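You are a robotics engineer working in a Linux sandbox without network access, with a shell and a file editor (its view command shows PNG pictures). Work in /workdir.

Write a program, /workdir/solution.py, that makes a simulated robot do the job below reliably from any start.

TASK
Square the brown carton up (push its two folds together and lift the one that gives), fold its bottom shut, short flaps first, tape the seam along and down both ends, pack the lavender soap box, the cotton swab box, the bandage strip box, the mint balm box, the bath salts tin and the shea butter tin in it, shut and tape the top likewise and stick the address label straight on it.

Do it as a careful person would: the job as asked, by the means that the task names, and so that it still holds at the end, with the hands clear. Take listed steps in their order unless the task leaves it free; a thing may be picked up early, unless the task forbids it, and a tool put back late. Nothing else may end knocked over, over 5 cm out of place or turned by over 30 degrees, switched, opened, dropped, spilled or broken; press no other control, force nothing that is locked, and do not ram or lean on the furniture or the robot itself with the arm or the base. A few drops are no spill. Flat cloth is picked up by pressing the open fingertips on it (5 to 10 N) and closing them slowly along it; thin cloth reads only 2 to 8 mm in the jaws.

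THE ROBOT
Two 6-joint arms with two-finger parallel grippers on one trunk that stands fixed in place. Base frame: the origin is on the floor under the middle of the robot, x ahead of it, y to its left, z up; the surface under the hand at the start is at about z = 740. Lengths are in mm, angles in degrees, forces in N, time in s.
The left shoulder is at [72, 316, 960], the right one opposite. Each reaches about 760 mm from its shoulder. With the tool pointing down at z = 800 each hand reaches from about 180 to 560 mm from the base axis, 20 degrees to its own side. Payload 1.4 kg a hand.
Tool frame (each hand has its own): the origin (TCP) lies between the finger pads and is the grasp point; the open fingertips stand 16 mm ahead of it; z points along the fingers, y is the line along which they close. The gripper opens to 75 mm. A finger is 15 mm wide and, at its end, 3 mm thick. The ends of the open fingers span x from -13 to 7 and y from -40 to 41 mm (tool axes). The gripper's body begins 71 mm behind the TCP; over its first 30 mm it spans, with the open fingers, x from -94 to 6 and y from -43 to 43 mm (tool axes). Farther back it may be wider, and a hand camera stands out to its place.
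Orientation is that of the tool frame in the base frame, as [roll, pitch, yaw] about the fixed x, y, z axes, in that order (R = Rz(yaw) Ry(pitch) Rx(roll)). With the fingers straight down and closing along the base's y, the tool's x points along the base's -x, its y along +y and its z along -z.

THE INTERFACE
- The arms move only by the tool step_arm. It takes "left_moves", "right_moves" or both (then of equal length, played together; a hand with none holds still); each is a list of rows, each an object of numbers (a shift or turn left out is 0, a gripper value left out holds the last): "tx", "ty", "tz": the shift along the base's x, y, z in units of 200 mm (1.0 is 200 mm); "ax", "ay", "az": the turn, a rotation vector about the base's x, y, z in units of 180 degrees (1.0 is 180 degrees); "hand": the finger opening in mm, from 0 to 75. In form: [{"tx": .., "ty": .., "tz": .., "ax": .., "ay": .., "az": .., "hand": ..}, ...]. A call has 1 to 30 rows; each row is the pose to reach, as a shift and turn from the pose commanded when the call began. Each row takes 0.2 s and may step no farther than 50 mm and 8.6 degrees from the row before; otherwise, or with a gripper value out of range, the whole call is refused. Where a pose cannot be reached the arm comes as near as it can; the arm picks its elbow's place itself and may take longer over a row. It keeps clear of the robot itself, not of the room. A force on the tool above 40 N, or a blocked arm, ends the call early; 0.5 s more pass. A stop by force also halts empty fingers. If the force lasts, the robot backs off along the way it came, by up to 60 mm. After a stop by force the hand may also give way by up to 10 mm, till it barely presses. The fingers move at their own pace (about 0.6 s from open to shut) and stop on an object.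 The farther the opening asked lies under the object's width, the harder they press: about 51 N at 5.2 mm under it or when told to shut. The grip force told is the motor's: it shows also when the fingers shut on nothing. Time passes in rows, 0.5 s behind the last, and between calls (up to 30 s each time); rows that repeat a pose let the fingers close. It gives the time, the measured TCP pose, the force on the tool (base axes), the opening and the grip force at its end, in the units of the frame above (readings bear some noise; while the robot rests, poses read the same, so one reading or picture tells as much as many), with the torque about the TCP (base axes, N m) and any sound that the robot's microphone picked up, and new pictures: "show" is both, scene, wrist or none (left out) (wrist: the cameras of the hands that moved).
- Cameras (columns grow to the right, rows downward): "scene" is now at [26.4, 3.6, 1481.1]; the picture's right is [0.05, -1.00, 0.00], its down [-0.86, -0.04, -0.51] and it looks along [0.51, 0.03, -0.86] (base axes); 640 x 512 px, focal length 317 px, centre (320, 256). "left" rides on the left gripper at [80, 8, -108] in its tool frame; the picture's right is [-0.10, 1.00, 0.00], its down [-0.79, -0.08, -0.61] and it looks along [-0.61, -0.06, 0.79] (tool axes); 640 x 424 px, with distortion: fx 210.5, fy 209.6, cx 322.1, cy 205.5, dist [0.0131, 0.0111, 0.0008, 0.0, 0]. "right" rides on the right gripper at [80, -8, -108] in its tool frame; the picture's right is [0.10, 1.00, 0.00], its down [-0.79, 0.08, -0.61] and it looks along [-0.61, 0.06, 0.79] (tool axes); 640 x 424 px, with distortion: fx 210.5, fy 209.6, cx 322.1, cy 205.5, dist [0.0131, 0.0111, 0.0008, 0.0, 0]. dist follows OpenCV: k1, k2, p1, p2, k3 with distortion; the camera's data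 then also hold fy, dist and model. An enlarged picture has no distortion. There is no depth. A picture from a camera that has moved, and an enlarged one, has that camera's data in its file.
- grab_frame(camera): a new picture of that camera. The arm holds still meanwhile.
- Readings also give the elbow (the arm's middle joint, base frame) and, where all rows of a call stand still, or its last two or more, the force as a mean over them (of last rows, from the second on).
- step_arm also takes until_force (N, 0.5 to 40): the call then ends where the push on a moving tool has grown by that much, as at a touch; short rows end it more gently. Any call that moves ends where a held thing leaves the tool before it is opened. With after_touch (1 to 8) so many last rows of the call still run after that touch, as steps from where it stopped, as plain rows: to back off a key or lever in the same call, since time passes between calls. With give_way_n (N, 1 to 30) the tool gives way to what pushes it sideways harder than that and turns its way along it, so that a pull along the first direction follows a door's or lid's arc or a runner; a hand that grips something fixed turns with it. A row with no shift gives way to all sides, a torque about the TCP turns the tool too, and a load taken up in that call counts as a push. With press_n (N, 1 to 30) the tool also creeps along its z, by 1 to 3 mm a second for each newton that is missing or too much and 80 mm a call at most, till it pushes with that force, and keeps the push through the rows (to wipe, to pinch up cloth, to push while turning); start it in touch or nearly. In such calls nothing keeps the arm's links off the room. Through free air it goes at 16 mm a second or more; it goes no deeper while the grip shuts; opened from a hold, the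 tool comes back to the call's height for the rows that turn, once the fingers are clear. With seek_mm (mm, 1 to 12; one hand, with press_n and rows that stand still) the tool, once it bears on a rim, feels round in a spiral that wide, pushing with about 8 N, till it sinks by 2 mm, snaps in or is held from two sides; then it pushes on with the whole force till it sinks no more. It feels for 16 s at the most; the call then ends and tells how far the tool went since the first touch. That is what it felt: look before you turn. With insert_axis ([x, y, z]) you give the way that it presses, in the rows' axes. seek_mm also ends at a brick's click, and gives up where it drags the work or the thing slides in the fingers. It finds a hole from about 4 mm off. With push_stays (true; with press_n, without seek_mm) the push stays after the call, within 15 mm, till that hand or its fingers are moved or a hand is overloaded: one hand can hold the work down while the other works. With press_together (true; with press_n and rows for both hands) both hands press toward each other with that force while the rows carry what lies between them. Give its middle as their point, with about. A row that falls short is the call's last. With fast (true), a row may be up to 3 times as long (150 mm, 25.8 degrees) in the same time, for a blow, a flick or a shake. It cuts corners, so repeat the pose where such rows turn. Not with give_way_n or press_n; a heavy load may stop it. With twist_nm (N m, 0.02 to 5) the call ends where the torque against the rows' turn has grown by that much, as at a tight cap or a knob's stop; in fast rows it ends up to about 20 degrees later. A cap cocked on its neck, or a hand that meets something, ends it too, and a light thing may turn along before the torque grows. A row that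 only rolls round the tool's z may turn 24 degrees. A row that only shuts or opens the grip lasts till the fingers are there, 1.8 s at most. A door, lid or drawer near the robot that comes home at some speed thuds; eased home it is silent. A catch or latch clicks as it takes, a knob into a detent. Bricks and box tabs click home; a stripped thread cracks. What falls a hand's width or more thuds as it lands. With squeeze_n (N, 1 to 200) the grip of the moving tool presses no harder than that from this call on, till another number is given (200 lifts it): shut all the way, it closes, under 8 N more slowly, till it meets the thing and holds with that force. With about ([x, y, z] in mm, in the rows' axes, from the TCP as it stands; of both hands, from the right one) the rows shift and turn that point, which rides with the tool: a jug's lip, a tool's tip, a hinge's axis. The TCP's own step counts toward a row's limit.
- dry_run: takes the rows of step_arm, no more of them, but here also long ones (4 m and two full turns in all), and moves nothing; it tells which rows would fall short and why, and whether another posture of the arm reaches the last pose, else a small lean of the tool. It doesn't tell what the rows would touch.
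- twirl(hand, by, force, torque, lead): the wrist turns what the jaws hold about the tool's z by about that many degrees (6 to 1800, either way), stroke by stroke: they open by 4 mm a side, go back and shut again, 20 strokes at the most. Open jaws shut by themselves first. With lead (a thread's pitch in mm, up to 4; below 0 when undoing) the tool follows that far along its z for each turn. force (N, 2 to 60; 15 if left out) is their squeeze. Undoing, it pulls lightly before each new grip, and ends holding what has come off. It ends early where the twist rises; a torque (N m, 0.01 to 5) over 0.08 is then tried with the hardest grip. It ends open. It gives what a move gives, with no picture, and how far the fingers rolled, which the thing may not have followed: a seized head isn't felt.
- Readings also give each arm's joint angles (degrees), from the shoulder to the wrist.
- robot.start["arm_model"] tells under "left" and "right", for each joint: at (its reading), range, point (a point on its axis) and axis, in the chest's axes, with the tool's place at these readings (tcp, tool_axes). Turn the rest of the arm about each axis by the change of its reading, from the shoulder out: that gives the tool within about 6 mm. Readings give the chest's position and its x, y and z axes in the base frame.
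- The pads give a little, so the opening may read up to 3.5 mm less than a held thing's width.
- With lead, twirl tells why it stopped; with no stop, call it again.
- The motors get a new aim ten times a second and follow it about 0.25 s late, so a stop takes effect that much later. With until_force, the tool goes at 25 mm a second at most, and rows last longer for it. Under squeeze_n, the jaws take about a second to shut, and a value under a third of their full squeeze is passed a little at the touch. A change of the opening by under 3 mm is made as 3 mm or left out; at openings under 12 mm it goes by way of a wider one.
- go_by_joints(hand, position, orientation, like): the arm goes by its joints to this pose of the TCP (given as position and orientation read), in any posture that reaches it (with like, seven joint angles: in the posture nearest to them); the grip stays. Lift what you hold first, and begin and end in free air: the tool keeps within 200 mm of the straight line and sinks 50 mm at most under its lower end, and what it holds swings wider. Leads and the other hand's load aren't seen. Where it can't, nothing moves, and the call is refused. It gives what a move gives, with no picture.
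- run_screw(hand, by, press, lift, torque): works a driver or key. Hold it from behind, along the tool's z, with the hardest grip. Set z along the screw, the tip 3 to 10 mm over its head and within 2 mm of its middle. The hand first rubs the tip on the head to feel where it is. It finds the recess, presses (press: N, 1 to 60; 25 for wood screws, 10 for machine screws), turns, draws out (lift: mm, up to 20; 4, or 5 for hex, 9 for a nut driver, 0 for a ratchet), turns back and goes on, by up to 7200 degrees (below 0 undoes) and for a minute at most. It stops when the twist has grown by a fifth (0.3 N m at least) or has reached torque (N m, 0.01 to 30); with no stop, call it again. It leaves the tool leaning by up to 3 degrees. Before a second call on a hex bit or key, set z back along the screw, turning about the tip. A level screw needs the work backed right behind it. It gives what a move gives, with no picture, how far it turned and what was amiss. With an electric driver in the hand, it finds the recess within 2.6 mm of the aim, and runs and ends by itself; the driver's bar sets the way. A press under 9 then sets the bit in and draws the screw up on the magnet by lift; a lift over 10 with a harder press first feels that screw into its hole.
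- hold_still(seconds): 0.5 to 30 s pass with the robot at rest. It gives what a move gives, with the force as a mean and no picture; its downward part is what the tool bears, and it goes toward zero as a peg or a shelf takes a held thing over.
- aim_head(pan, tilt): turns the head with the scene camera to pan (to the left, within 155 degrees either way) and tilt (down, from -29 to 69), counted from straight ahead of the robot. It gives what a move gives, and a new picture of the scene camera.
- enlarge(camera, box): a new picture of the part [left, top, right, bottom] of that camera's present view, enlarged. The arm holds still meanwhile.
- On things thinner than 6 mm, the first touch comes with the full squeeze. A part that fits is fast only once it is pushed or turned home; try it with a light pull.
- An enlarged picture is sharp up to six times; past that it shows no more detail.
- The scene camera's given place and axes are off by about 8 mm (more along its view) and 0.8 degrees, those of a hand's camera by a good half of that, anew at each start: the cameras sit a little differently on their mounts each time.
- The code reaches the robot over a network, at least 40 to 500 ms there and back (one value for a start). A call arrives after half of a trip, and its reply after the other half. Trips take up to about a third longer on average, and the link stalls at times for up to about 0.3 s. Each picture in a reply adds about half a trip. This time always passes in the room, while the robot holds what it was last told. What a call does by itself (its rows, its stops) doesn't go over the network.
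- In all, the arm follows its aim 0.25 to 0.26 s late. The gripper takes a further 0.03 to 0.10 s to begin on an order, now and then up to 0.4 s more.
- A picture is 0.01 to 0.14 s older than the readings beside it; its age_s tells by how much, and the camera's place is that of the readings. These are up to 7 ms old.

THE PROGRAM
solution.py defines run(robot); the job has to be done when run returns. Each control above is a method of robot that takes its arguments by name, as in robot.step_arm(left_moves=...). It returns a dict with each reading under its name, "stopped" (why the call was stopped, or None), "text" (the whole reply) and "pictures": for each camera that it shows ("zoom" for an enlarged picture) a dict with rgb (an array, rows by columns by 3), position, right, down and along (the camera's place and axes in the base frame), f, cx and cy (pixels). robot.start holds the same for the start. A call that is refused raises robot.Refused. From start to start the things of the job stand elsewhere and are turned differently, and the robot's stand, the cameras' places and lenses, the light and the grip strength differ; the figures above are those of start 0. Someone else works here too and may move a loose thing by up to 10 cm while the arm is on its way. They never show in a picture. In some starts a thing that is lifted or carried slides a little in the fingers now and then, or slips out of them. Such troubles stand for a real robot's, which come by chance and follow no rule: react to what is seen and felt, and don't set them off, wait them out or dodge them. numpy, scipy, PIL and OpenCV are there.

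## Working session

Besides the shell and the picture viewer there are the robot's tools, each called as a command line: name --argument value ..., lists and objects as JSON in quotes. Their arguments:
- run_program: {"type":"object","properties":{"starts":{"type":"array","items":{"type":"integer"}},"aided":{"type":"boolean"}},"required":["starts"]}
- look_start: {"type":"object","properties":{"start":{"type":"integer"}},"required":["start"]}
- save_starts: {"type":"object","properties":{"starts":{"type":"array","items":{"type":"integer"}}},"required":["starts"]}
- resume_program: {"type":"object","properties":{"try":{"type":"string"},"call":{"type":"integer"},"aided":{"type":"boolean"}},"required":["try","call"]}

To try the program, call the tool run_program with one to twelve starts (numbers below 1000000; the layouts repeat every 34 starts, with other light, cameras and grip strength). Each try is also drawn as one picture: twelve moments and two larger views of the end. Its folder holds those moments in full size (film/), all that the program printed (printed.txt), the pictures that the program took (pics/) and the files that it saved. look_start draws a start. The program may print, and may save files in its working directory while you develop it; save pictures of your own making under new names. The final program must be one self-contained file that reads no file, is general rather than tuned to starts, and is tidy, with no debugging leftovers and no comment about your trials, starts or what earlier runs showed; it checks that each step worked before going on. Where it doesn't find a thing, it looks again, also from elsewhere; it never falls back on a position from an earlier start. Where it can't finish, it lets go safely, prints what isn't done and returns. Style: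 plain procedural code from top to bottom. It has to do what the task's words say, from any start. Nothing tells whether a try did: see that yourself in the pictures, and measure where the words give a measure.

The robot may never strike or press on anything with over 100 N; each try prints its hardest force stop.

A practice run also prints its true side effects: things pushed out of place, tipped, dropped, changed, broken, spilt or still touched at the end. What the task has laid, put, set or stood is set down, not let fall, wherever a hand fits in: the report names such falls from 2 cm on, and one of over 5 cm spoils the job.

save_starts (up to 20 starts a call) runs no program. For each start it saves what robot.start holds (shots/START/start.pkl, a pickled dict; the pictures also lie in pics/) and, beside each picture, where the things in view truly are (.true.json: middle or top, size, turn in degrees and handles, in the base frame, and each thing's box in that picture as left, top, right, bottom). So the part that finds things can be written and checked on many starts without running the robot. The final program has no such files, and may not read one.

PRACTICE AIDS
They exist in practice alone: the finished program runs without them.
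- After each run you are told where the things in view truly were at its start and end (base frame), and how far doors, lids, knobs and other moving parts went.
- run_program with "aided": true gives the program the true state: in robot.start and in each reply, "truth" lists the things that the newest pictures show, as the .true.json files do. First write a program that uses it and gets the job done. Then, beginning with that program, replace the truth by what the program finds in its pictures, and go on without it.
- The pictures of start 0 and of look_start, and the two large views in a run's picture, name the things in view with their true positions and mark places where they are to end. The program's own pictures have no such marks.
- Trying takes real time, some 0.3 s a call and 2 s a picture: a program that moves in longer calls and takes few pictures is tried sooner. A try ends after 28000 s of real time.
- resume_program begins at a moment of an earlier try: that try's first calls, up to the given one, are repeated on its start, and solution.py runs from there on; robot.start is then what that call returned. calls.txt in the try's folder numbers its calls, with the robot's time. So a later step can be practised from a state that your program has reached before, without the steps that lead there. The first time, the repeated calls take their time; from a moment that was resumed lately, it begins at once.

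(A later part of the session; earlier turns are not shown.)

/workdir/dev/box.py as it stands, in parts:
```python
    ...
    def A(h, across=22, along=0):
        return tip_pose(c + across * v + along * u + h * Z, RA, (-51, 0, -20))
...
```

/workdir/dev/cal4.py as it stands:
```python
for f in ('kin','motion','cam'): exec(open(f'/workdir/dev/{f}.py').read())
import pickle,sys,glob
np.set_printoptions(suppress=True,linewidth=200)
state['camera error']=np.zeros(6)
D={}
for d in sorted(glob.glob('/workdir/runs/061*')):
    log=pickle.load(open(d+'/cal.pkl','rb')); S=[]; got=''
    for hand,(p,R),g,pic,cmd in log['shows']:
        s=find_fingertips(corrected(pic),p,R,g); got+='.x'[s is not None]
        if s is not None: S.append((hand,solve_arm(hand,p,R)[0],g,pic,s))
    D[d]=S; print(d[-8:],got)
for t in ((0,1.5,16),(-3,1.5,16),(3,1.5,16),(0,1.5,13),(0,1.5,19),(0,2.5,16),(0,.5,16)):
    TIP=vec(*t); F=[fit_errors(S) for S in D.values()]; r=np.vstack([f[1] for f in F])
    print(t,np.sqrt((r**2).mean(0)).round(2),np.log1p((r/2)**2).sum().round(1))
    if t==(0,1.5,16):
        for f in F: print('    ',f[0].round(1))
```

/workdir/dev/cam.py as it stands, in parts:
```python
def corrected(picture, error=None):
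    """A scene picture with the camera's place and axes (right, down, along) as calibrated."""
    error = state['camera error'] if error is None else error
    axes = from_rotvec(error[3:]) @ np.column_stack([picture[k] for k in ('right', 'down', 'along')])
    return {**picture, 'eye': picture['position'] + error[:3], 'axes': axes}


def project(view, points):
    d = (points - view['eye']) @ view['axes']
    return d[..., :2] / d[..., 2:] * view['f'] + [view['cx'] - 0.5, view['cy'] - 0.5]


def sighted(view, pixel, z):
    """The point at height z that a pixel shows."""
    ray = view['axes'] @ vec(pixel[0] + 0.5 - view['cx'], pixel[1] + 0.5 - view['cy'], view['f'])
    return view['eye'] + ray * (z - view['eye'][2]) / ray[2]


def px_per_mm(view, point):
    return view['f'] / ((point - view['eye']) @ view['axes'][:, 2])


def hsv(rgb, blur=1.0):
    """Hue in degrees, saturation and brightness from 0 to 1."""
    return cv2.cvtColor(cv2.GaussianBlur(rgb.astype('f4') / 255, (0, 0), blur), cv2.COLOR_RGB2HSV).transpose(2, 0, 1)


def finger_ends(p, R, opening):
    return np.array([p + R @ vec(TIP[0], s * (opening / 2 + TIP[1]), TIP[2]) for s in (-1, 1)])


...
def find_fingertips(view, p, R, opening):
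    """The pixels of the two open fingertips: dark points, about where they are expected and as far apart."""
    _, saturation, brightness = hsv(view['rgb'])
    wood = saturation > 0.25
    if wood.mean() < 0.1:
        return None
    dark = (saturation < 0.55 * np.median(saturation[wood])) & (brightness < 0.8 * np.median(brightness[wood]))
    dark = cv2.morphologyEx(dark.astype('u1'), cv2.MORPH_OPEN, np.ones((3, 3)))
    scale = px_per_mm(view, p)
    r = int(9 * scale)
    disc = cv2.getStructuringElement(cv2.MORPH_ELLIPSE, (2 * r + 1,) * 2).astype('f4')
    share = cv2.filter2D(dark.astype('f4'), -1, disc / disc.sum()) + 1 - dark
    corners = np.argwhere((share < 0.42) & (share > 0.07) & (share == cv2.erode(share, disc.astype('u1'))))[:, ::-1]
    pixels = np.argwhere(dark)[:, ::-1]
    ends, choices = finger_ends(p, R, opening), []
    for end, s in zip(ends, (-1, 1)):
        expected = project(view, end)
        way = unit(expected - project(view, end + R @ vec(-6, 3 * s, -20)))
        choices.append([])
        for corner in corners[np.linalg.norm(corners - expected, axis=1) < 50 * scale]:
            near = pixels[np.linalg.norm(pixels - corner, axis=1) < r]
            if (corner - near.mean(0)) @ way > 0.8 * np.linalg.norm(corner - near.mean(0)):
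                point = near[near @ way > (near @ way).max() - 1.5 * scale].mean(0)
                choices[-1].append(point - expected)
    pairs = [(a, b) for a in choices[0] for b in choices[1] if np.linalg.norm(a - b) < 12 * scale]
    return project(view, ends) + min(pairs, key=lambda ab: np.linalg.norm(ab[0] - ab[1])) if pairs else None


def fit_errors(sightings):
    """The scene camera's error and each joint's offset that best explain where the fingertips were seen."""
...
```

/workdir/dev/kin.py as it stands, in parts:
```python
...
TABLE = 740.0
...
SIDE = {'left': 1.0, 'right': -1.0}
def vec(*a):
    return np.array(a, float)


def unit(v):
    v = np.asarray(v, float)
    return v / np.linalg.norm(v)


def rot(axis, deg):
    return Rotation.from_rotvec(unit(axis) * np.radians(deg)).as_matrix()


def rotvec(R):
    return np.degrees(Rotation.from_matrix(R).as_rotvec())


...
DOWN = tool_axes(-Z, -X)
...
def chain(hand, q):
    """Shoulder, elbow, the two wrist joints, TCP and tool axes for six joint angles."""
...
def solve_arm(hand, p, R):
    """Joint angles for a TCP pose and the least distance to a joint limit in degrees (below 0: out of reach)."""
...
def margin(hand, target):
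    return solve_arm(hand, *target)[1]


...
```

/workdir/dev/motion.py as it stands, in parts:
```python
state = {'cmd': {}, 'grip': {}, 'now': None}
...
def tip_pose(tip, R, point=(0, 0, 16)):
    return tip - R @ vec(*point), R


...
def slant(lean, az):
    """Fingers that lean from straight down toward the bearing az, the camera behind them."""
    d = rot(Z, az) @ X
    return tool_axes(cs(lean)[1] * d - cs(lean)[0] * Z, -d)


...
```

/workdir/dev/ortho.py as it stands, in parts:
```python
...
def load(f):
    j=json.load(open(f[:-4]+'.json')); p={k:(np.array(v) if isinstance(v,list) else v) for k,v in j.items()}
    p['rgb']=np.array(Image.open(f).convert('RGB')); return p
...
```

View /workdir/pics/m.png

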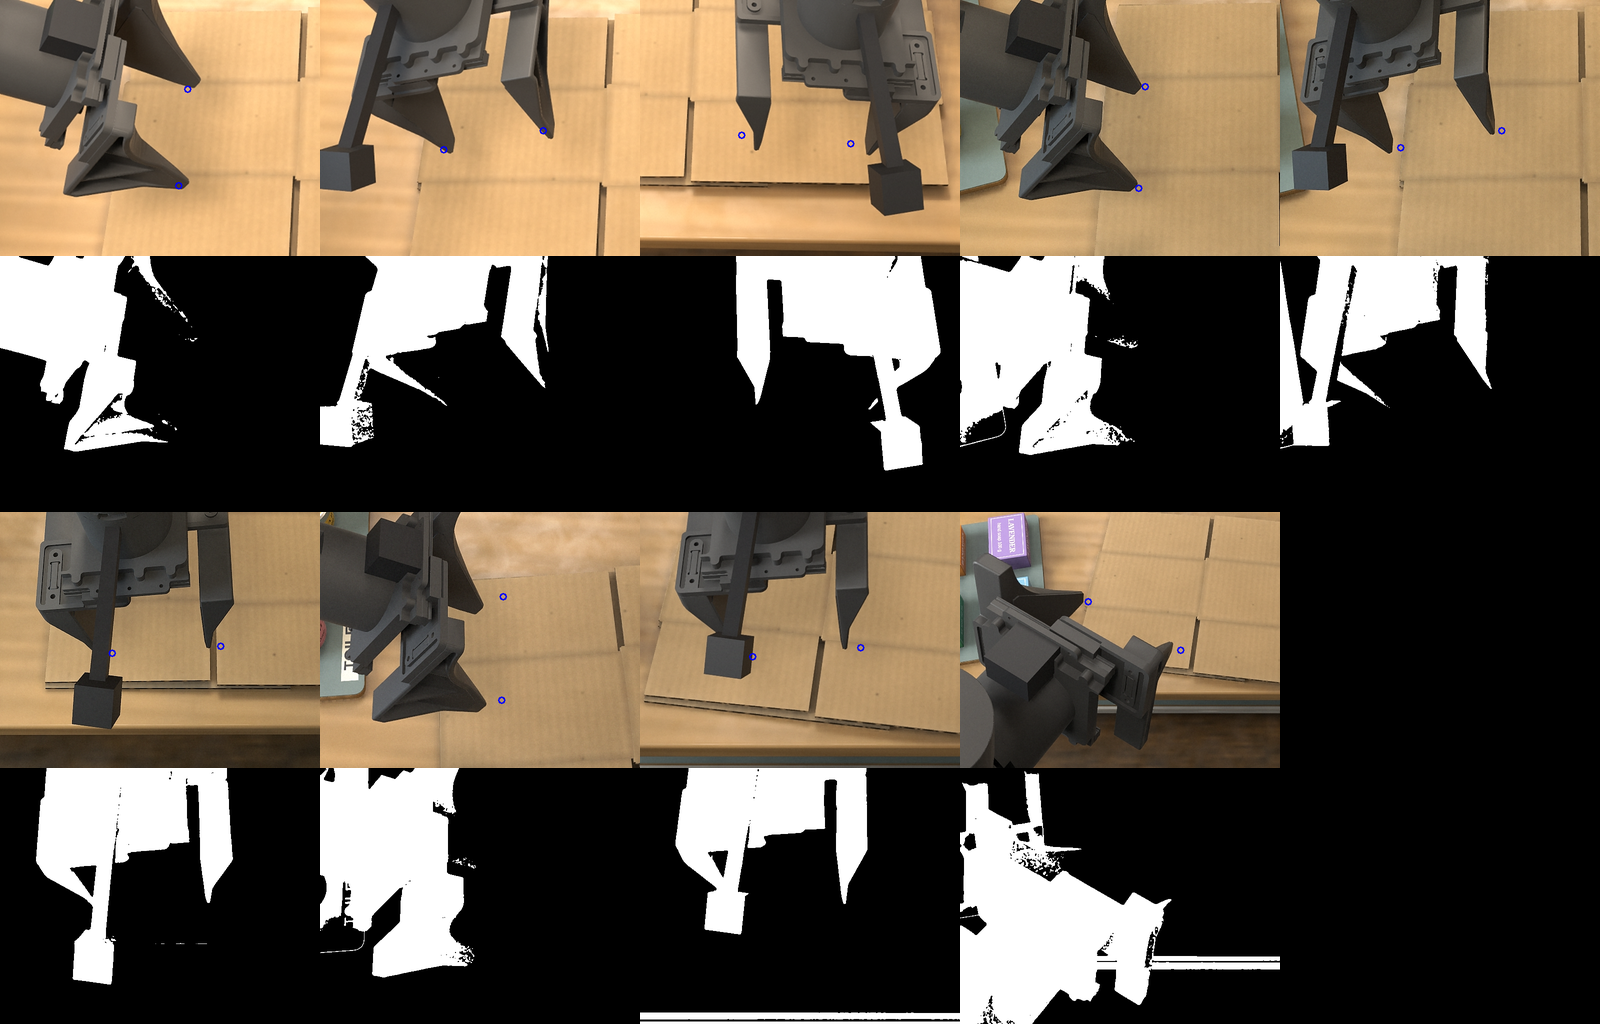

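```bash
cd /workdir/dev; python3 - <<'E'
s=open('cam.py').read()
a=s.index("    _, saturation, brightness = hsv(view['rgb'])"); b=s.index("    dark = cv2.morphologyEx")
s=s[:a]+"""    _, saturation, brightness = hsv(view['rgb'])
    wood, chroma = saturation > 0.3, saturation * brightness
    if wood.mean() < 0.1:
        return None
    dark = (chroma < 0.45 * np.median(chroma[wood])) & (brightness < 0.75 * np.median(brightness[wood]))
"""+s[b:]
open('cam.py','w').write(s)
E
python3 cal4.py
cat > cal6.py <<'E'
for f in ('kin','motion','cam'): exec(open(f'/workdir/dev/{f}.py').read())
import itertools
np.set_printoptions(suppress=True,linewidth=200)
eye=vec(28,0,1485); A=np.column_stack([-Y,vec(-.829,0,-.559),vec(.559,0,-.829)])
pic=dict(position=eye,right=A[:,0],down=A[:,1],along=A[:,2],f=1500,cx=320,cy=256)
def target(hand,lab,c):
    x,y,z,lean,az,roll=c; s=SIDE[hand]
    foot=vec(min(lab[0],520)+x,lab[1]+400+s*y,TABLE); P=foot+(eye-foot)*(z-TABLE)/(eye[2]-TABLE)
    return tip_pose(P,slant(lean,s*az)@rot(Z,s*roll))
labs=[(411,-498),(411,-317),(593,-498),(593,-317),(500,-400)]
def ok(hand,c):
    for lab in labs:
        p,R=target(hand,lab,c)
        if margin(hand,(p,R))<6: return False
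        d=unit(p-eye)@R
        if d[2]>0.6 or abs(d[1])>0.55: return False
        sh,el,w1,w2,_,_=chain(hand,solve_arm(hand,p,R)[0])
        if min((p+R@vec(a,b,c_))[2] for a in(-94,95) for b in(-65,65) for c_ in(-55,-120))<860 or min(w1[2],w2[2])<900: return False
        if np.hypot(*w2[:2])<150 or np.hypot(*p[:2])<170: return False
        for P in np.r_[np.linspace(el,w1,6),[w2]]:
            if np.linalg.norm(np.cross(P-eye,unit(p-eye)))<105: return False
    return True
def J(f,n=18):
    f0=f(np.zeros(n)); return np.column_stack([(f(e*.01)-f0)/.01 for e in np.eye(n)])
def rows(hand,c,lab=(500,-400)):
    q=solve_arm(hand,*target(hand,lab,c))[0]
    def f(x):
        v=corrected(pic,x[:6]); p,R=chain(hand,q+(x[6:12] if hand=='left' else x[12:]))[4:]
        a,b=project(v,finger_ends(p,R,75))/px_per_mm(corrected(pic,np.zeros(6)),chain(hand,q)[4]); return np.r_[(a+b)/3,(a-b)/1.0]
    return J(f)
def use(hand,P,R):
    q=solve_arm(hand,P,R)[0]; px=project(corrected(pic,np.zeros(6)),P)
    def f(x):
        p,R2=chain(hand,q+(x[6:12] if hand=='left' else x[12:]))[4:]
        return np.r_[p-sighted(corrected(pic,x[:6]),px,P[2])*[1,1,0],rotvec(R2@R.T)*1.5]
    return J(f)
U=[use('left',vec(480,380,775),slant(20,0)),use('left',vec(400,300,775),slant(35,90)),use('left',vec(400,0,780),slant(0,-120)),use('left',vec(430,80,912),slant(60,-66)),use('left',vec(430,150,745),slant(22,-90)),
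   use('right',vec(430,-180,745),slant(6,90)),use('right',vec(430,-80,912),slant(40,110)),use('right',vec(400,-400,824),slant(80,0)),use('right',vec(380,-300,778),DOWN)]
UU=np.vstack(U)
C=[c for c in itertools.product((-120,-50,20,70),(-110,0,110),(850,900,980,1080),(15,40,60,80,100),(-120,-90,-60,-30,0),(-90,-45,0,45,90))]
C=[c for c in C if ok('left',c) and ok('right',c)] ; print(len(C))
H={c:np.vstack([rows(h,c) for h in SIDE]) for c in C}; H={c:h.T@h for c,h in H.items()}
H0=np.diag(1/np.r_[[6]*3,[.8]*3,[1,1,1,2,2,4]*2]**2)
cost=lambda S:np.trace(UU@np.linalg.solve(H0+sum(H[c] for c in S),UU.T))
S=[]
for n in range(10):
    S.append(min((c for c in C if c not in S),key=lambda c:cost(S+[c])))
    if n in(5,7,9):
        for i in range(len(S)): S[i]=min((c for c in C if c not in S[:i]+S[i+1:]),key=lambda c:cost(S[:i]+S[i+1:]+[c]))
        Cv=np.linalg.inv(H0+sum(H[c] for c in S)); print(n+1,sorted(S)); print(np.array([np.sqrt(np.diag(u@Cv@u.T)) for u in U]).round(1))
E
time python3 cal6.py
```

```text
1_start1 xxx..xxx.xxxx..xxxxx
_start18 xx....xxxxxxx...xxxx
_start25 xxx..xx.xxxxx..xx.xx
_start28 xx...xx.xxxxx..xxxxx
(0, 1.5, 16) [0.83 1.49 1.2  1.63] 44.0
     [20.8 -2.1 -4.4  0.4  1.2 -0.   0.6  1.3 -0.8 -0.7 -0.6 -2.5 -0.7  1.5 -0.5  1.3  1.3 -1.4]
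     [-5.7 -0.3 10.1  0.   0.4  0.2 -0.2  0.4 -0.8  3.8  1.7  1.7  0.2  0.6 -1.   3.2  1.   0. ]
     [ 4.1 -1.4  6.  -1.   0.7  1.  -0.2  0.8 -0.2  2.9  1.2  5.5 -0.4  0.5  0.1  1.7 -0.2 -3.6]
     [ 4.3 -3.5  8.2 -0.1  1.3  1.7 -1.7  0.8  0.5  2.3  0.7 -0.7  1.1  1.1 -0.3 -1.7 -0.5  0.7]
(-3, 1.5, 16) [0.86 1.99 1.28 1.67] 57.0
(3, 1.5, 16) [0.98 1.35 1.18 1.58] 44.7
(0, 1.5, 13) [0.96 1.89 1.24 1.75] 56.9
(0, 1.5, 19) [1.3  1.52 1.29 1.57] 56.5
(0, 2.5, 16) [1.33 1.62 1.18 1.84] 62.2
(0, 0.5, 16) [0.85 1.37 1.53 1.5 ] 48.8
75
6 [(-120, -110, 980, 80, -120, 0), (-120, -110, 1080, 80, -90, 45), (-120, 110, 1080, 60, -90, 0), (-50, 110, 1080, 80, -90, 0), (70, 0, 980, 60, -90, 45), (70, 110, 980, 80, -60, 45)]
[[3.9 3.  2.9 0.9 0.9 1.2]
 [3.5 2.7 2.5 0.8 1.2 1.1]
 [2.5 2.  3.3 0.9 0.8 1.3]
 [2.3 1.3 3.  0.8 1.2 0.8]
 [2.5 2.2 2.7 0.9 0.9 1.2]
 [2.6 2.4 2.8 0.9 0.8 1.3]
 [2.6 1.4 3.  0.9 1.1 1. ]
 [3.6 3.  3.1 1.3 0.8 0.7]
 [2.9 2.5 2.4 0.8 0.9 1.3]]
8 [(-120, -110, 980, 60, -120, 0), (-120, -110, 1080, 80, -120, 0), (-120, -110, 1080, 80, -90, 45), (-120, 110, 1080, 60, -90, 45), (-50, 110, 1080, 80, -60, 0), (70, -110, 980, 80, -60, 45), (70, 0, 980, 80, -90, 45), (70, 110, 980, 80, -60, 45)]
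[[3.5 2.7 2.6 0.8 0.8 1. ]
 [3.  2.4 2.2 0.7 1.  1. ]
 [2.2 1.7 2.9 0.8 0.7 1.1]
 [2.  1.2 2.6 0.7 1.1 0.7]
 [2.2 1.9 2.4 0.8 0.8 1. ]
 [2.3 2.1 2.4 0.8 0.8 1.1]
 [2.4 1.2 2.7 0.8 1.  0.9]
 [3.  2.6 2.8 1.1 0.7 0.6]
 [2.6 2.2 2.1 0.7 0.8 1.1]]
10 [(-120, -110, 980, 60, -120, 0), (-120, -110, 980, 80, -90, 45), (-120, -110, 1080, 80, -120, 0), (-120, -110, 1080, 80, -90, 45), (-120, 110, 1080, 60, -90, 45), (-50, 110, 980, 60, -90, 0), (-50, 110, 1080, 80, -60, 0), (70, -110, 980, 80, -60, 45), (70, 0, 980, 80, -90, 45), (70, 110, 980, 80, -60, 45)]
[[3.1 2.5 2.4 0.7 0.7 0.9]
 [2.7 2.2 2.1 0.7 0.9 0.9]
 [2.  1.6 2.7 0.7 0.7 1. ]
 [1.9 1.1 2.4 0.6 1.  0.6]
 [2.  1.8 2.3 0.7 0.8 0.9]
 [2.1 1.9 2.3 0.7 0.7 1. ]
 [2.1 1.1 2.6 0.7 0.9 0.8]
 [2.8 2.4 2.6 0.9 0.6 0.6]
 [2.3 2.  2.  0.7 0.7 1. ]]
real	0m2.560s
user	0m2.458s
sys	0m0.102s
```

```bash
cd /workdir/dev; cat > edge.py <<'E'
def ring(*corners):
    return list(zip(corners, corners[1:] + corners[:1]))


def rectangle(length, width, z):
    return ring(*[(a * length / 2, b * width / 2, z) for a, b in ((-1, -1), (1, -1), (1, 1), (-1, 1))])


def edge_scores(view, image, pieces, places, yaw, reach):
    """For each place of a thing, how clearly the picture shows its edges there, from 0 to 1."""
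    points = pieces @ rot(Z, yaw).T
    ends = project(view, points[:, [0, -1]] + places.mean(0))
    across = (ends[:, 1] - ends[:, 0])[:, ::-1] * vec(1, -1)
    across *= reach / np.linalg.norm(across, axis=1, keepdims=True)
    pixels = project(view, places[:, None, None] + points)
    sides = [cv2.remap(image, (pixels + s * across[:, None]).reshape(len(places), -1, 2).astype('f4'), None, cv2.INTER_LINEAR,
                       borderMode=cv2.BORDER_REPLICATE) for s in (-1, 1)]
    step = np.linalg.norm((sides[0] - sides[1]).reshape(*pixels.shape[:3], 3).mean(2), axis=2)
    return (step / (step + 0.15)).mean(1)


def fit_edges(view, edges, place, yaw, mm, deg):
    """Slides and turns a thing's edges about a guess till they lie on those in the picture. Gives place, yaw and score."""
    pieces = []
    for a, b in np.array(edges, float):
        n = int(np.ceil(np.linalg.norm(b - a) / 45))
        pieces += list(np.linspace(a, b, 6 * n + 2)[1:-1].reshape(n, 6, 3))
    pieces, place = np.array(pieces), vec(*place[:2], 0)
    per_mm, scale = np.degrees(1 / np.linalg.norm(pieces[..., :2], axis=2).max()), px_per_mm(view, place + TABLE * Z)
    picture = np.log(view['rgb'].astype('f4') + 12)
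    best, reach = [(0, place, yaw)], (mm, deg)
    for step, keep in ((4, 5), (1.4, 2), (0.5, 1)):
        blur = max(0.8, 0.45 * step * scale)
        image, found = cv2.GaussianBlur(picture, (0, 0), blur), []
        line = step * np.arange(-(reach[0] // step), reach[0] // step + 1)
        grid = np.stack(np.meshgrid(line, line, 0), -1).reshape(-1, 3)
        for _, p, a in best:
            for turn in np.linspace(-reach[1], reach[1], 2 * int(reach[1] / step / per_mm + 0.9) + 1):
                scores = edge_scores(view, image, pieces, p + grid, a + turn, 1.5 * blur)
                found += [(scores[i], p + grid[i], a + turn) for i in np.argsort(-scores)[:12]]
        best = []
        for f in sorted(found, key=lambda f: -f[0]):
            if len(best) < keep and all(np.linalg.norm(f[1] - b[1]) + abs(f[2] - b[2]) / per_mm > 2.5 * step for b in best):
                best.append(f)
        reach = 1.1 * step, step * per_mm * (deg > 0)
    return best[0][1], best[0][2], best[0][0]
E
cat > cal7.py <<'E'
for f in ('kin','motion','cam','edge'): exec(open(f'/workdir/dev/{f}.py').read())
import pickle,sys,glob,time
np.set_printoptions(suppress=True,linewidth=200)
state['camera error']=np.zeros(6)
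IT={'lavender soap box': (75, 50, 28), 'cotton swab box': (75, 50, 30), 'bandage strip box': (70, 45, 26),'mint balm box': (70, 40, 34)}
for d in sorted(glob.glob('/workdir/runs/061*')):
    log=pickle.load(open(d+'/cal.pkl','rb')); S=[]; T=log['truth']
    for hand,(p,R),g,pic,cmd in log['shows']:
        s=find_fingertips(corrected(pic),p,R,g)
        if s is not None: S.append((hand,solve_arm(hand,p,R)[0],g,pic,s))
    x=fit_errors(S)[0]; print(d,x[:6].round(1)); obs=[]
    for name,key,e in [('address label','right',rectangle(114,76,824))]+[(n,'left',rectangle(s[0],s[1],749+s[2])) for n,s in IT.items()]+[('brown carton','mid',[(np.add(a,(77,0,0)),np.add(b,(77,0,0))) for a,b in rectangle(382,248,748)])]:
        t=T[name]; v=corrected(log[key],x[:6]); t0=time.time()
        yaw=t['yaw']+(90 if name=='address label' else 0)
        p,a,s=fit_edges(v,e,t['centre'],yaw,16,5)
        print('   ',name[:12],(p-t['centre'])[:2].round(1),round(a-yaw,1),round(s,2),round(time.time()-t0,1))
E
python3 cal7.py
```

```text
/workdir/runs/061_start1 [20.8 -2.1 -4.4  0.4  1.2 -0. ]
    address labe [-8.9 -6.1] -0.4 0.87 0.0
    lavender soa [  2.6 -16. ] -0.6 0.77 0.0
    cotton swab  [ -0.9 -16. ] -1.2 0.77 0.0
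    bandage stri [  4.  -13.4] -0.7 0.81 0.0
    mint balm bo [  1.4 -13.4] -0.7 0.78 0.0
    brown carton [3.  3.5] -1.4 0.41 0.1
/workdir/runs/061_start18 [-5.7 -0.3 10.1  0.   0.4  0.2]
    address labe [-1.9 -3.1] 0.8 0.91 0.0
    lavender soa [-8.5  3.5] 0.6 0.81 0.0
    cotton swab  [-7.1  4. ] 0.6 0.84 0.0
    bandage stri [-8.  4.] 0.7 0.84 0.0
    mint balm bo [-7.5  3.1] 0.7 0.82 0.0
    brown carton [-8.2 -5.7] 0.2 0.51 0.1
/workdir/runs/061_start25 [ 4.1 -1.4  6.  -1.   0.7  1. ]
    address labe [-4. -4.] 0.4 0.9 0.0
    lavender soa [-9.4 -0.9] 0.6 0.81 0.0
    cotton swab  [-10.6  -1.4] 0.0 0.83 0.0
    bandage stri [-8.9 -1.9] 0.0 0.85 0.0
    mint balm bo [-9.4 -1.9] 0.7 0.8 0.0
    brown carton [-5.2 -8.5] -0.2 0.51 0.1
/workdir/runs/061_start28 [ 4.3 -3.5  8.2 -0.1  1.3  1.7]
    address labe [ 8.  19.3] 1.7 0.9 0.0
    lavender soa [-14.6  13.4] 1.8 0.8 0.0
    cotton swab  [-12.   11.1] 1.8 0.83 0.0
    bandage stri [-17.4  12.7] 1.6 0.79 0.0
    mint balm bo [-14.6  10.6] 1.3 0.78 0.0
    brown carton [-2.6  4.9] 0.8 0.47 0.1
```

```bash
cd /workdir/dev; cat > cal8.py <<'E'
for f in ('kin','motion','cam','edge'): exec(open(f'/workdir/dev/{f}.py').read())
import pickle,sys,glob,time
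np.set_printoptions(suppress=True,linewidth=200)
state['camera error']=np.zeros(6)
IT={'lavender soap box': (75, 50, 28), 'cotton swab box': (75, 50, 30), 'bandage strip box': (70, 45, 26),'mint balm box': (70, 40, 34)}
def true_camera(log):
    T=log['truth']; x=np.zeros(6)
    for it in range(3):
        obs=[]
        for name,key,e,z in [('address label','right',rectangle(114,76,824),824)]+[(n,'left',rectangle(s[0],s[1],749+s[2]),749+s[2]) for n,s in IT.items()]:
            t=T[name]; v=corrected(log[key],x); yaw=t['yaw']+(90 if name=='address label' else 0)
            p,a,s=fit_edges(v,e,t['centre'],yaw,28 if it==0 else 8,5)
            c=np.array([q[0] for q in e],float)
            obs.append((log[key],project(v,p+c@rot(Z,a).T),vec(*t['centre'][:2],0)+c@rot(Z,yaw).T))
        f=lambda x:np.r_[np.ravel([(project(corrected(p,x),P)-px)/px_per_mm(corrected(p,x),P[0])/.6 for p,px,P in obs]),x/[6,6,8,1,1,1]]
        r=least_squares(f,x); x=r.x
    return x,np.sqrt((r.fun[:-6]**2).mean())*.6
if __name__=='__main__':
  out={}
  for d in sorted(glob.glob('/workdir/runs/061*')):
    log=pickle.load(open(d+'/cal.pkl','rb')); S=[]
    x,rms=true_camera(log); print(d,x.round(1),round(rms,2))
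    for hand,(p,R),g,pic,cmd in log['shows']:
        v=corrected(pic,x); s=find_fingertips(v,p,R,g)
        if s is not None:
            S.append((hand,solve_arm(hand,p,R)[0],g,pic,s,solve_arm(hand,*cmd)[0]))
            print('   ',hand[0],p.round(0),((s-project(v,finger_ends(p,R,g)))/px_per_mm(v,p)).round(1).ravel())
    out[d]=(x,S)
  pickle.dump(out,open('/tmp/cal8.pkl','wb'))
E
python3 cal8.py
```

```text
/workdir/runs/061_start1 [  6.9  -1.8 -11.2   0.4  -0.    1. ] 0.39
    l [393. 124. 878.] [-0.2 -2.1 -0.5 -3.1]
    l [394. 114. 886.] [-2.1  4.8 -1.1  2. ]
    l [314.  51. 915.] [2.  7.6 2.3 5.2]
    l [281. -72. 972.] [0.9 2.9 2.2 4.9]
    l [ 235.  -56. 1082.] [3.5 6.3 3.9 4.4]
    l [ 218.   15. 1081.] [2.4 7.  4.4 8. ]
    l [ 226.   88. 1082.] [-0.7  2.4 -1.5  4.4]
    r [ 393. -120.  878.] [-0.6  0.7 -1.  -0. ]
    r [ 394. -111.  885.] [3.7 3.2 3.2 6.6]
    r [313. -48. 914.] [ 4.3 11.7  3.2  7.3]
    r [281.  75. 973.] [1.4 2.6 2.6 0.4]
    r [ 235.   59. 1083.] [-0.8  3.6 -2.6  2.8]
    r [ 217.  -12. 1082.] [-2.8  4.8  1.1  2.2]
    r [ 213.  -77. 1082.] [1.2 0.2 0.5 1.1]
    r [ 226.  -86. 1082.] [-1.6  1.  -1.3 -1.8]
/workdir/runs/061_start18 [-1.6  0.2  1.9  0.1  0.1 -0.2] 0.31
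    l [337.  90. 878.] [-3.2 -1.7 -5.8  2.5]
    l [340.  78. 885.] [-7.6  2.6 -8.6  3.4]
    l [ 200.  -80. 1084.] [-4.7 -3.3 -8.6  0.5]
    l [ 182.  -11. 1080.] [-8.4 -3.7 -6.4 -0.9]
    l [ 177.   54. 1083.] [-7.7 -8.  -6.6 -5.6]
    l [ 191.   65. 1082.] [-4.5 -2.6 -4.2 -0.8]
    r [ 340. -158.  874.] [ 0.6  2.  -0.5 -0.8]
    r [ 340. -147.  886.] [4.4 4.3 3.4 4.5]
    r [261. -81. 914.] [5.8 3.4 5.1 4. ]
    r [ 199.   35. 1082.] [ 3.5  0.9  1.1 -1.8]
    r [ 183.  -37. 1081.] [ 0.8  1.   3.6 -1.3]
    r [ 176. -100. 1082.] [ 4.2 -4.9  4.5 -6.5]
    r [ 191. -110. 1082.] [ 0.9 -0.3  1.  -1.9]
/workdir/runs/061_start25 [ 2.6  1.7 -1.5 -0.9 -0.1  0.7] 0.27
    l [312.  40. 876.] [ -6.9  -0.2 -12.2   5.5]
    l [310.  32. 885.] [-8.7 -0.6 -9.2  4.8]
    l [233. -27. 918.] [-9.7 -1.  -9.3  4.4]
    l [ 212. -141.  973.] [-14.4   2.2 -16.3   2.5]
    l [ 181. -111. 1083.] [ -8.2   1.4 -14.2   6. ]
    l [ 158.   25. 1082.] [-5.  -4.2 -4.3 -0.5]
    l [ 172.   33. 1082.] [-6.8  2.7 -6.3  3.8]
    r [ 309. -203.  877.] [-3.5 -2.8 -3.5 -3.3]
    r [ 310. -193.  884.] [1.6 2.8 1.8 6.5]
    r [ 235. -127.  915.] [2.6 2.6 2.9 6.7]
    r [211.   6. 972.] [-0.1 -0.7  1.8 -5.1]
    r [ 180.    4. 1082.] [-1.5 -1.7 -3.  -2.8]
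    r [ 158. -132. 1081.] [ 0.1 -4.5  0.3 -4.1]
    r [ 171. -140. 1081.] [-3.  -0.8 -3.8 -3.4]
/workdir/runs/061_start28 [-4.8 -4.7  3.4  0.1  0.3 -0.1] 0.24
    l [446.  78. 878.] [-2.5 -0.7 -3.4  2. ]
    l [446.  70. 886.] [-6.3  5.3 -6.7  3.3]
    l [ 323. -108.  972.] [-9.   1.2 -7.2  3.4]
    l [ 269.  -85. 1083.] [-3.1  1.3 -4.7  4.1]
    l [ 246.   51. 1084.] [-3.1  0.1 -1.4 -0.9]
    l [ 260.   59. 1083.] [-0.9  0.1  0.5  3.1]
    r [ 444. -164.  878.] [ 4.8 -2.9  2.4 -2.5]
    r [ 446. -155.  885.] [0.7 1.9 1.6 1.2]
    r [362. -88. 914.] [-3.8  4.8 -3.3  3.3]
    r [323.  39. 971.] [0.4 4.9 0.3 4.6]
    r [ 267.   28. 1082.] [-1.2  4.5 -2.2  5.3]
    r [ 252.  -42. 1082.] [-2.9  7.6 -9.9  3.2]
    r [ 248. -106. 1083.] [-0.8  5.7 -1.4  5.4]
    r [ 260. -114. 1082.] [4.3 2.9 3.  2.6]
```

```bash
cd /workdir/dev; python3 - <<'E'
import pickle
from PIL import Image
log=pickle.load(open('../runs/061_start25/cal.pkl','rb'))
W=Image.new('RGB',(1280,1024))
for k,i in enumerate((6,9,13,15)): W.paste(Image.fromarray(log['shows'][i][3]['rgb']),((k%2)*640,(k//2)*512))
W.save('../pics/m.png')
E
```

```text
(no output)
```

View /workdir/pics/m.png

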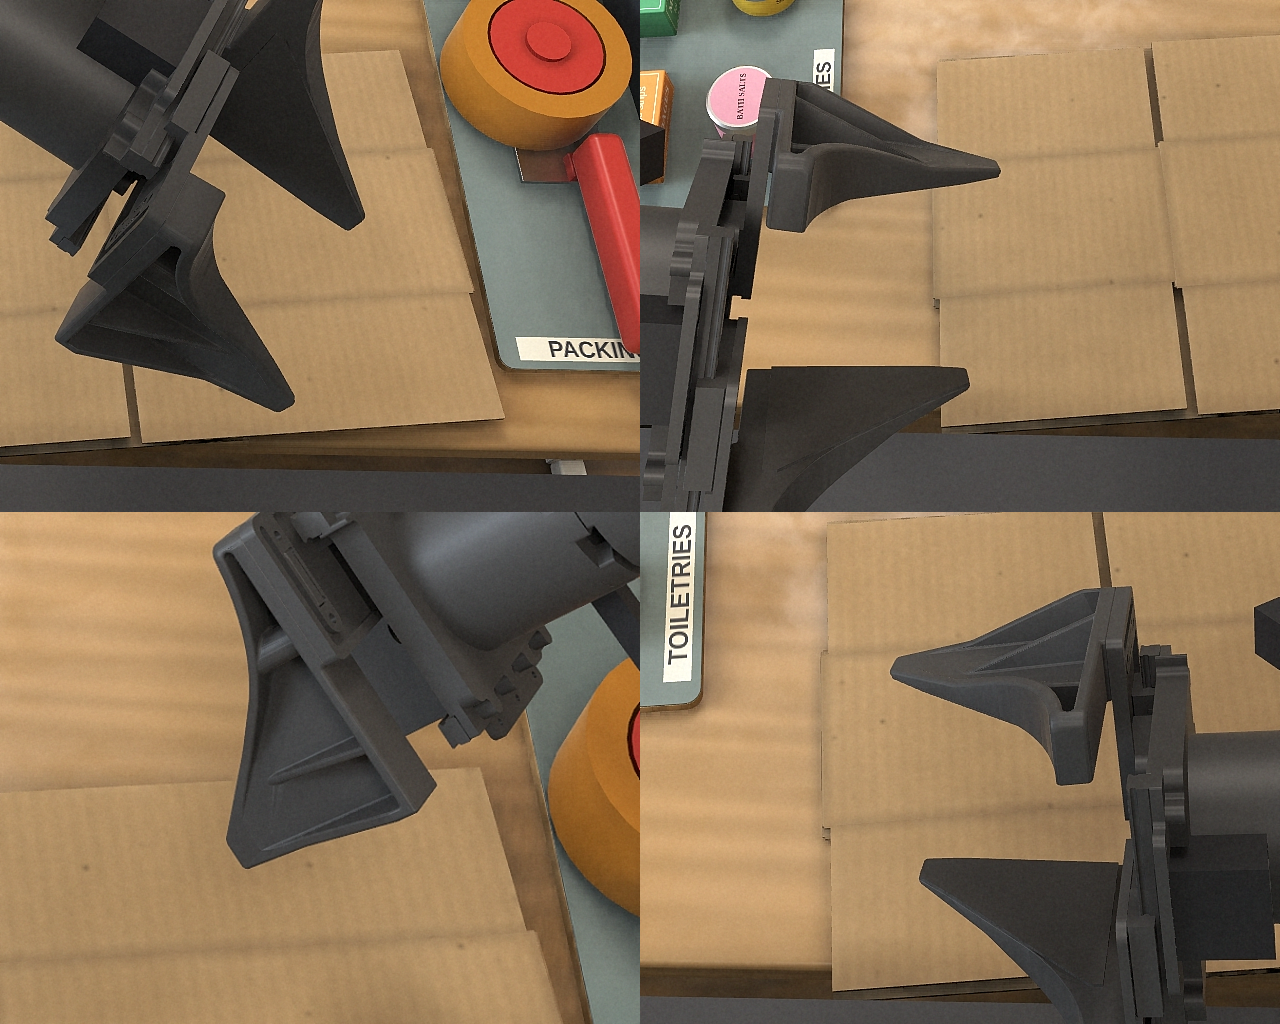

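```bash
cd /workdir/dev; sed -i 's/px_per_mm(view, place + TABLE \* Z)/px_per_mm(view, place + pieces.mean((0, 1)))/' edge.py
cat > cal9.py <<'E'
exec(open('/workdir/dev/cal8.py').read().split("if __name__")[0])
from scipy.optimize import minimize
def mk(a): return np.array([(x,y,z) for z,xs,t in ((16,(a[0],6),a[1]),(-14,(a[2],a[4]),a[3])) for x in xs for y in (0,t)],float)
FINGER=mk([-4,3,-24,8,6])
def finger_outline(view,p,R,opening,s):
    points=p+(FINGER+opening/2*Y)*vec(1,s,1)@R.T
    px=project(view,points)
    hull=cv2.convexHull(px.astype('f4'),returnPoints=False).ravel()
    return [(points[i],points[j]) for i,j in ring(*hull) if min(i,j)<4 and np.linalg.norm(px[i]-px[j])>2.5*px_per_mm(view,p)]
def middles(p,R,opening): return np.array([p+R@vec(-2,s*(opening/2+2),6) for s in(-1,1)])
def find2(view,p,R,opening,mm=32):
    outs=[np.array(finger_outline(view,p,R,opening,s)) for s in(-1,1)]
    c=p*vec(1,1,0); q,a,score=fit_edges(view,np.vstack(outs)-c,c,0,mm,6); res=[]; sc=[]
    for o,m in zip(outs,middles(p,R,opening)):
        c1=m*vec(1,1,0); q1,a1,s1=fit_edges(view,o-c1,q+rot(Z,a)@(c1-c),a,4.1,3); res.append(project(view,q1+m[2]*Z)); sc.append(s1)
    return np.array(res),min(sc),np.mean(sc)
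if __name__=='__main__':
  old=pickle.load(open('/tmp/cal8.pkl','rb')); P=[]
  for d,(x,S) in old.items():
    log=pickle.load(open(d+'/cal.pkl','rb')); print(d)
    for i,(hand,(p,R),g,pic,cmd) in enumerate(log['shows']):
        v=corrected(pic,x); s,sc,_=find2(v,p,R,g)
        if d.endswith('25'): print('   ',hand[0],i%10,p.round(0),((s-project(v,middles(p,R,g)))/px_per_mm(v,p)).round(1).ravel(),round(sc,2))
        if i%10 in (0,1,5,6,8,9) and sc>.7: P.append((v,p+sighted(v,s.mean(0),p[2])-sighted(v,project(v,middles(p,R,g)).mean(0),p[2]),R,g))
  def sc(a):
    global FINGER
    FINGER=mk(a); return np.mean([find2(*w,mm=4.1)[2] for w in P])
  a=[-4,3,-24,8,6]; best=sc(a); print(len(P),best)
  for it in range(2):
   for i,st in enumerate((1,.7,2,1.5,1.5)):
    for sg in(1,-1):
      while True:
        b=list(a); b[i]+=sg*st/(it+1); s=sc(b)
        if s>best: a,best=b,s
        else: break
   print(a,best)
E
time python3 cal9.py
```

```text
/workdir/runs/061_start1
/workdir/runs/061_start18
/workdir/runs/061_start25
    l 0 [312.  40. 876.] [ -7.4   0.9 -11.4   5.2] 0.76
    l 1 [310.  32. 885.] [-8.8 -5.1 -8.9  0.4] 0.83
    l 2 [233. -27. 918.] [-12.5  -4.4  -9.3  -0.3] 0.87
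    l 3 [377.  13. 884.] [-5.4 -0.6  9.5 -4.4] 0.67
    l 4 [303. -70. 880.] [ 33.5 -38.8  21.6 -31.3] 0.51
    l 5 [ 212. -141.  973.] [-14.6   1.8 -16.9   1.8] 0.83
    l 6 [ 181. -111. 1083.] [-12.5  13.3 -12.9   5.7] 0.67
    l 7 [ 164.  -40. 1082.] [-7.6  2.3 -8.3  4.6] 0.73
    l 8 [ 158.   25. 1082.] [-5.4 -3.1 -3.6  0.2] 0.76
    l 9 [ 172.   33. 1082.] [-6.1  3.5 -6.2  3.2] 0.85
    r 0 [ 309. -203.  877.] [-4.4 -3.1 -3.4 -2.6] 0.78
    r 1 [ 310. -193.  884.] [ 0.1 -0.4  0.7  1.6] 0.84
    r 2 [ 235. -127.  915.] [ 1.2 -1.9  1.8  1.6] 0.85
    r 3 [ 377. -174.  882.] [  2.  -27.1   3.8 -27. ] 0.45
    r 4 [306. -90. 881.] [ -4.6 -24.6 -13.3 -28.5] 0.66
    r 5 [211.   6. 972.] [-0.6 -1.   1.3 -5.4] 0.72
    r 6 [ 180.    4. 1082.] [-2.9 -1.7 -3.8 -2.5] 0.85
    r 7 [ 163.  -67. 1083.] [-4.5 -1.1 -0.2 -5.5] 0.71
    r 8 [ 158. -132. 1081.] [ 0.2 -5.5  0.1 -3.6] 0.76
    r 9 [ 171. -140. 1081.] [-3.9 -1.1 -4.1 -1.6] 0.71
/workdir/runs/061_start28
47 0.80797714
[-6.0, 3.7, -30.0, 8, 4.5] 0.8302211
[-4.5, 3.35, -32.0, 8, 5.25] 0.838052
real	2m27.780s
user	2m4.337s
sys	0m19.050s
```

```bash
cd /workdir/dev; cat > cal10.py <<'E'
exec(open('/workdir/dev/cal9.py').read().split("if __name__=='__main__':\n  old")[0])
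FINGER=mk([-4.5,3.3,-32,8,5.3])
def fit(S,x0=None,ab=(2.5,.8),cam=(5,4,6,.45,.45,.45),extra=0):
    spread=np.r_[cam,[1,1,1,2,2,3]*2,[extra or 1e-3]*6]
    def misfit(x):
        rows=[]
        for hand,q,g,pic,seen in S:
            v=corrected(pic,x[:6] if x0 is None else x0); p,R=chain(hand,q+(x[6:12] if hand=='left' else x[12:18]))[4:]
            p=p+(x[18:21] if hand=='left' else x[21:])
            a,b=(project(v,middles(p,R,g))-seen)/px_per_mm(v,p); rows+=[(a+b)/ab[0],(a-b)/ab[1]]
        return np.r_[np.ravel(rows),x/spread]
    f=least_squares(misfit,least_squares(misfit,np.zeros(24),loss='soft_l1').x,loss='cauchy',f_scale=2)
    return f.x,f.fun[:-24].reshape(-1,4)*[ab[0]/2,ab[0]/2,ab[1],ab[1]]
if __name__=='__main__':
  old=pickle.load(open('/tmp/cal8.pkl','rb')); out={}
  for d,(x,_) in old.items():
    log=pickle.load(open(d+'/cal.pkl','rb')); off={h:np.zeros(6) for h in SIDE}
    for mm in(32,4.1):
        S=[];Q=[]
        for i,(hand,(p,R),g,pic,cmd) in enumerate(log['shows']):
            if i%10 in(3,4): continue
            q=solve_arm(hand,p,R)[0]; s,sc,_=find2(corrected(pic,x),*chain(hand,q+off[hand])[4:],g,mm)
            if sc>.7: S.append((hand,q,g,pic,s)); Q.append(solve_arm(hand,*cmd)[0])
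        y,r=fit(S,x); off={'left':y[6:12],'right':y[12:18]}
    print(d,len(S),y[6:18].round(1),np.sqrt((r**2).mean(0)).round(2)); out[d]=(x,S,Q)
    if d.endswith('28'): print(r.round(1))
    y,r=fit(S); print('  free',(y[:6]-x).round(1),y[6:18].round(1),np.sqrt((r**2).mean(0)).round(2))
  pickle.dump(out,open('/tmp/cal10.pkl','wb'))
E
time python3 cal10.py
```

```text
/workdir/runs/061_start1 16 [ 0.4 -0.9  0.8 -0.8 -1.1 -1.6  0.2  0.3  0.3 -0.1  0.5 -2. ] [2.03 2.33 0.87 0.69]
  free [16.   0.8  4.3 -0.1  1.5 -0.9] [ 0.6  0.7 -0.2 -1.  -0.7 -1.8 -0.5  1.   0.2  0.4  1.1 -1.3] [0.85 0.39 0.44 0.28]
/workdir/runs/061_start18 15 [-0.9 -0.1  0.1  1.7  0.8  0.3 -0.3  0.3 -0.5  1.5  0.5 -0.2] [1.34 1.62 0.63 1.01]
  free [-0.6 -0.2  3.5 -0.1  0.8  0.2] [-0.1 -0.2  0.3  2.3  1.4  1.8  0.3  0.2 -0.3  2.5  0.8  0.5] [0.7  0.54 0.29 0.34]
/workdir/runs/061_start25 16 [-1.2  0.1  1.   1.5 -0.   3.7 -0.1  0.8 -0.1 -0.2  0.1 -2.9] [1.52 3.28 0.69 0.84]
  free [ 5.9 -2.4  4.9 -0.2  1.3  0.2] [-0.4  0.6  0.6  1.6  0.5  5.2 -0.1  0.3  0.3  1.3  0.2 -2.7] [0.81 0.72 0.64 0.4 ]
/workdir/runs/061_start28 15 [-0.5  0.8  0.2  1.1 -0.1 -1.9 -0.  -1.3  1.2 -1.  -1.5  0.6] [2.32 2.88 0.91 0.74]
[[-0.9  5.3 -0.5  0.8]
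 [-0.5  7.1 -0.1 -0.1]
 [ 2.9  1.7  0.1  0.6]
 [-0.5 -1.6 -0.6  0.8]
 [ 1.1 -0.8  0.6  1.3]
 [-0.2  1.2  1.1 -0.2]
 [-1.4 -0.4  1.1  0.4]
 [-5.2 -0.2 -0.7  1. ]
 [-4.1 -0.3  0.5  0. ]
 [ 0.6  0.3 -0.1 -0.4]
 [ 0.3  0.  -0.5 -0.8]
 [ 2.9 -3.5 -1.1  1.3]
 [ 2.3 -3.4 -1.1  0.9]
 [-0.5 -3.5 -2.1  0.7]
 [-3.1  0.7 -1.  -0.1]]
  free [13.9  1.5  2.6 -0.1  1.5  1.7] [-1.8  0.5  1.2  1.4  0.3 -1.   1.1  0.7  0.  -1.8 -1.3  0.7] [0.67 0.58 0.33 0.31]
real	0m18.625s
user	0m16.790s
sys	0m1.340s
```

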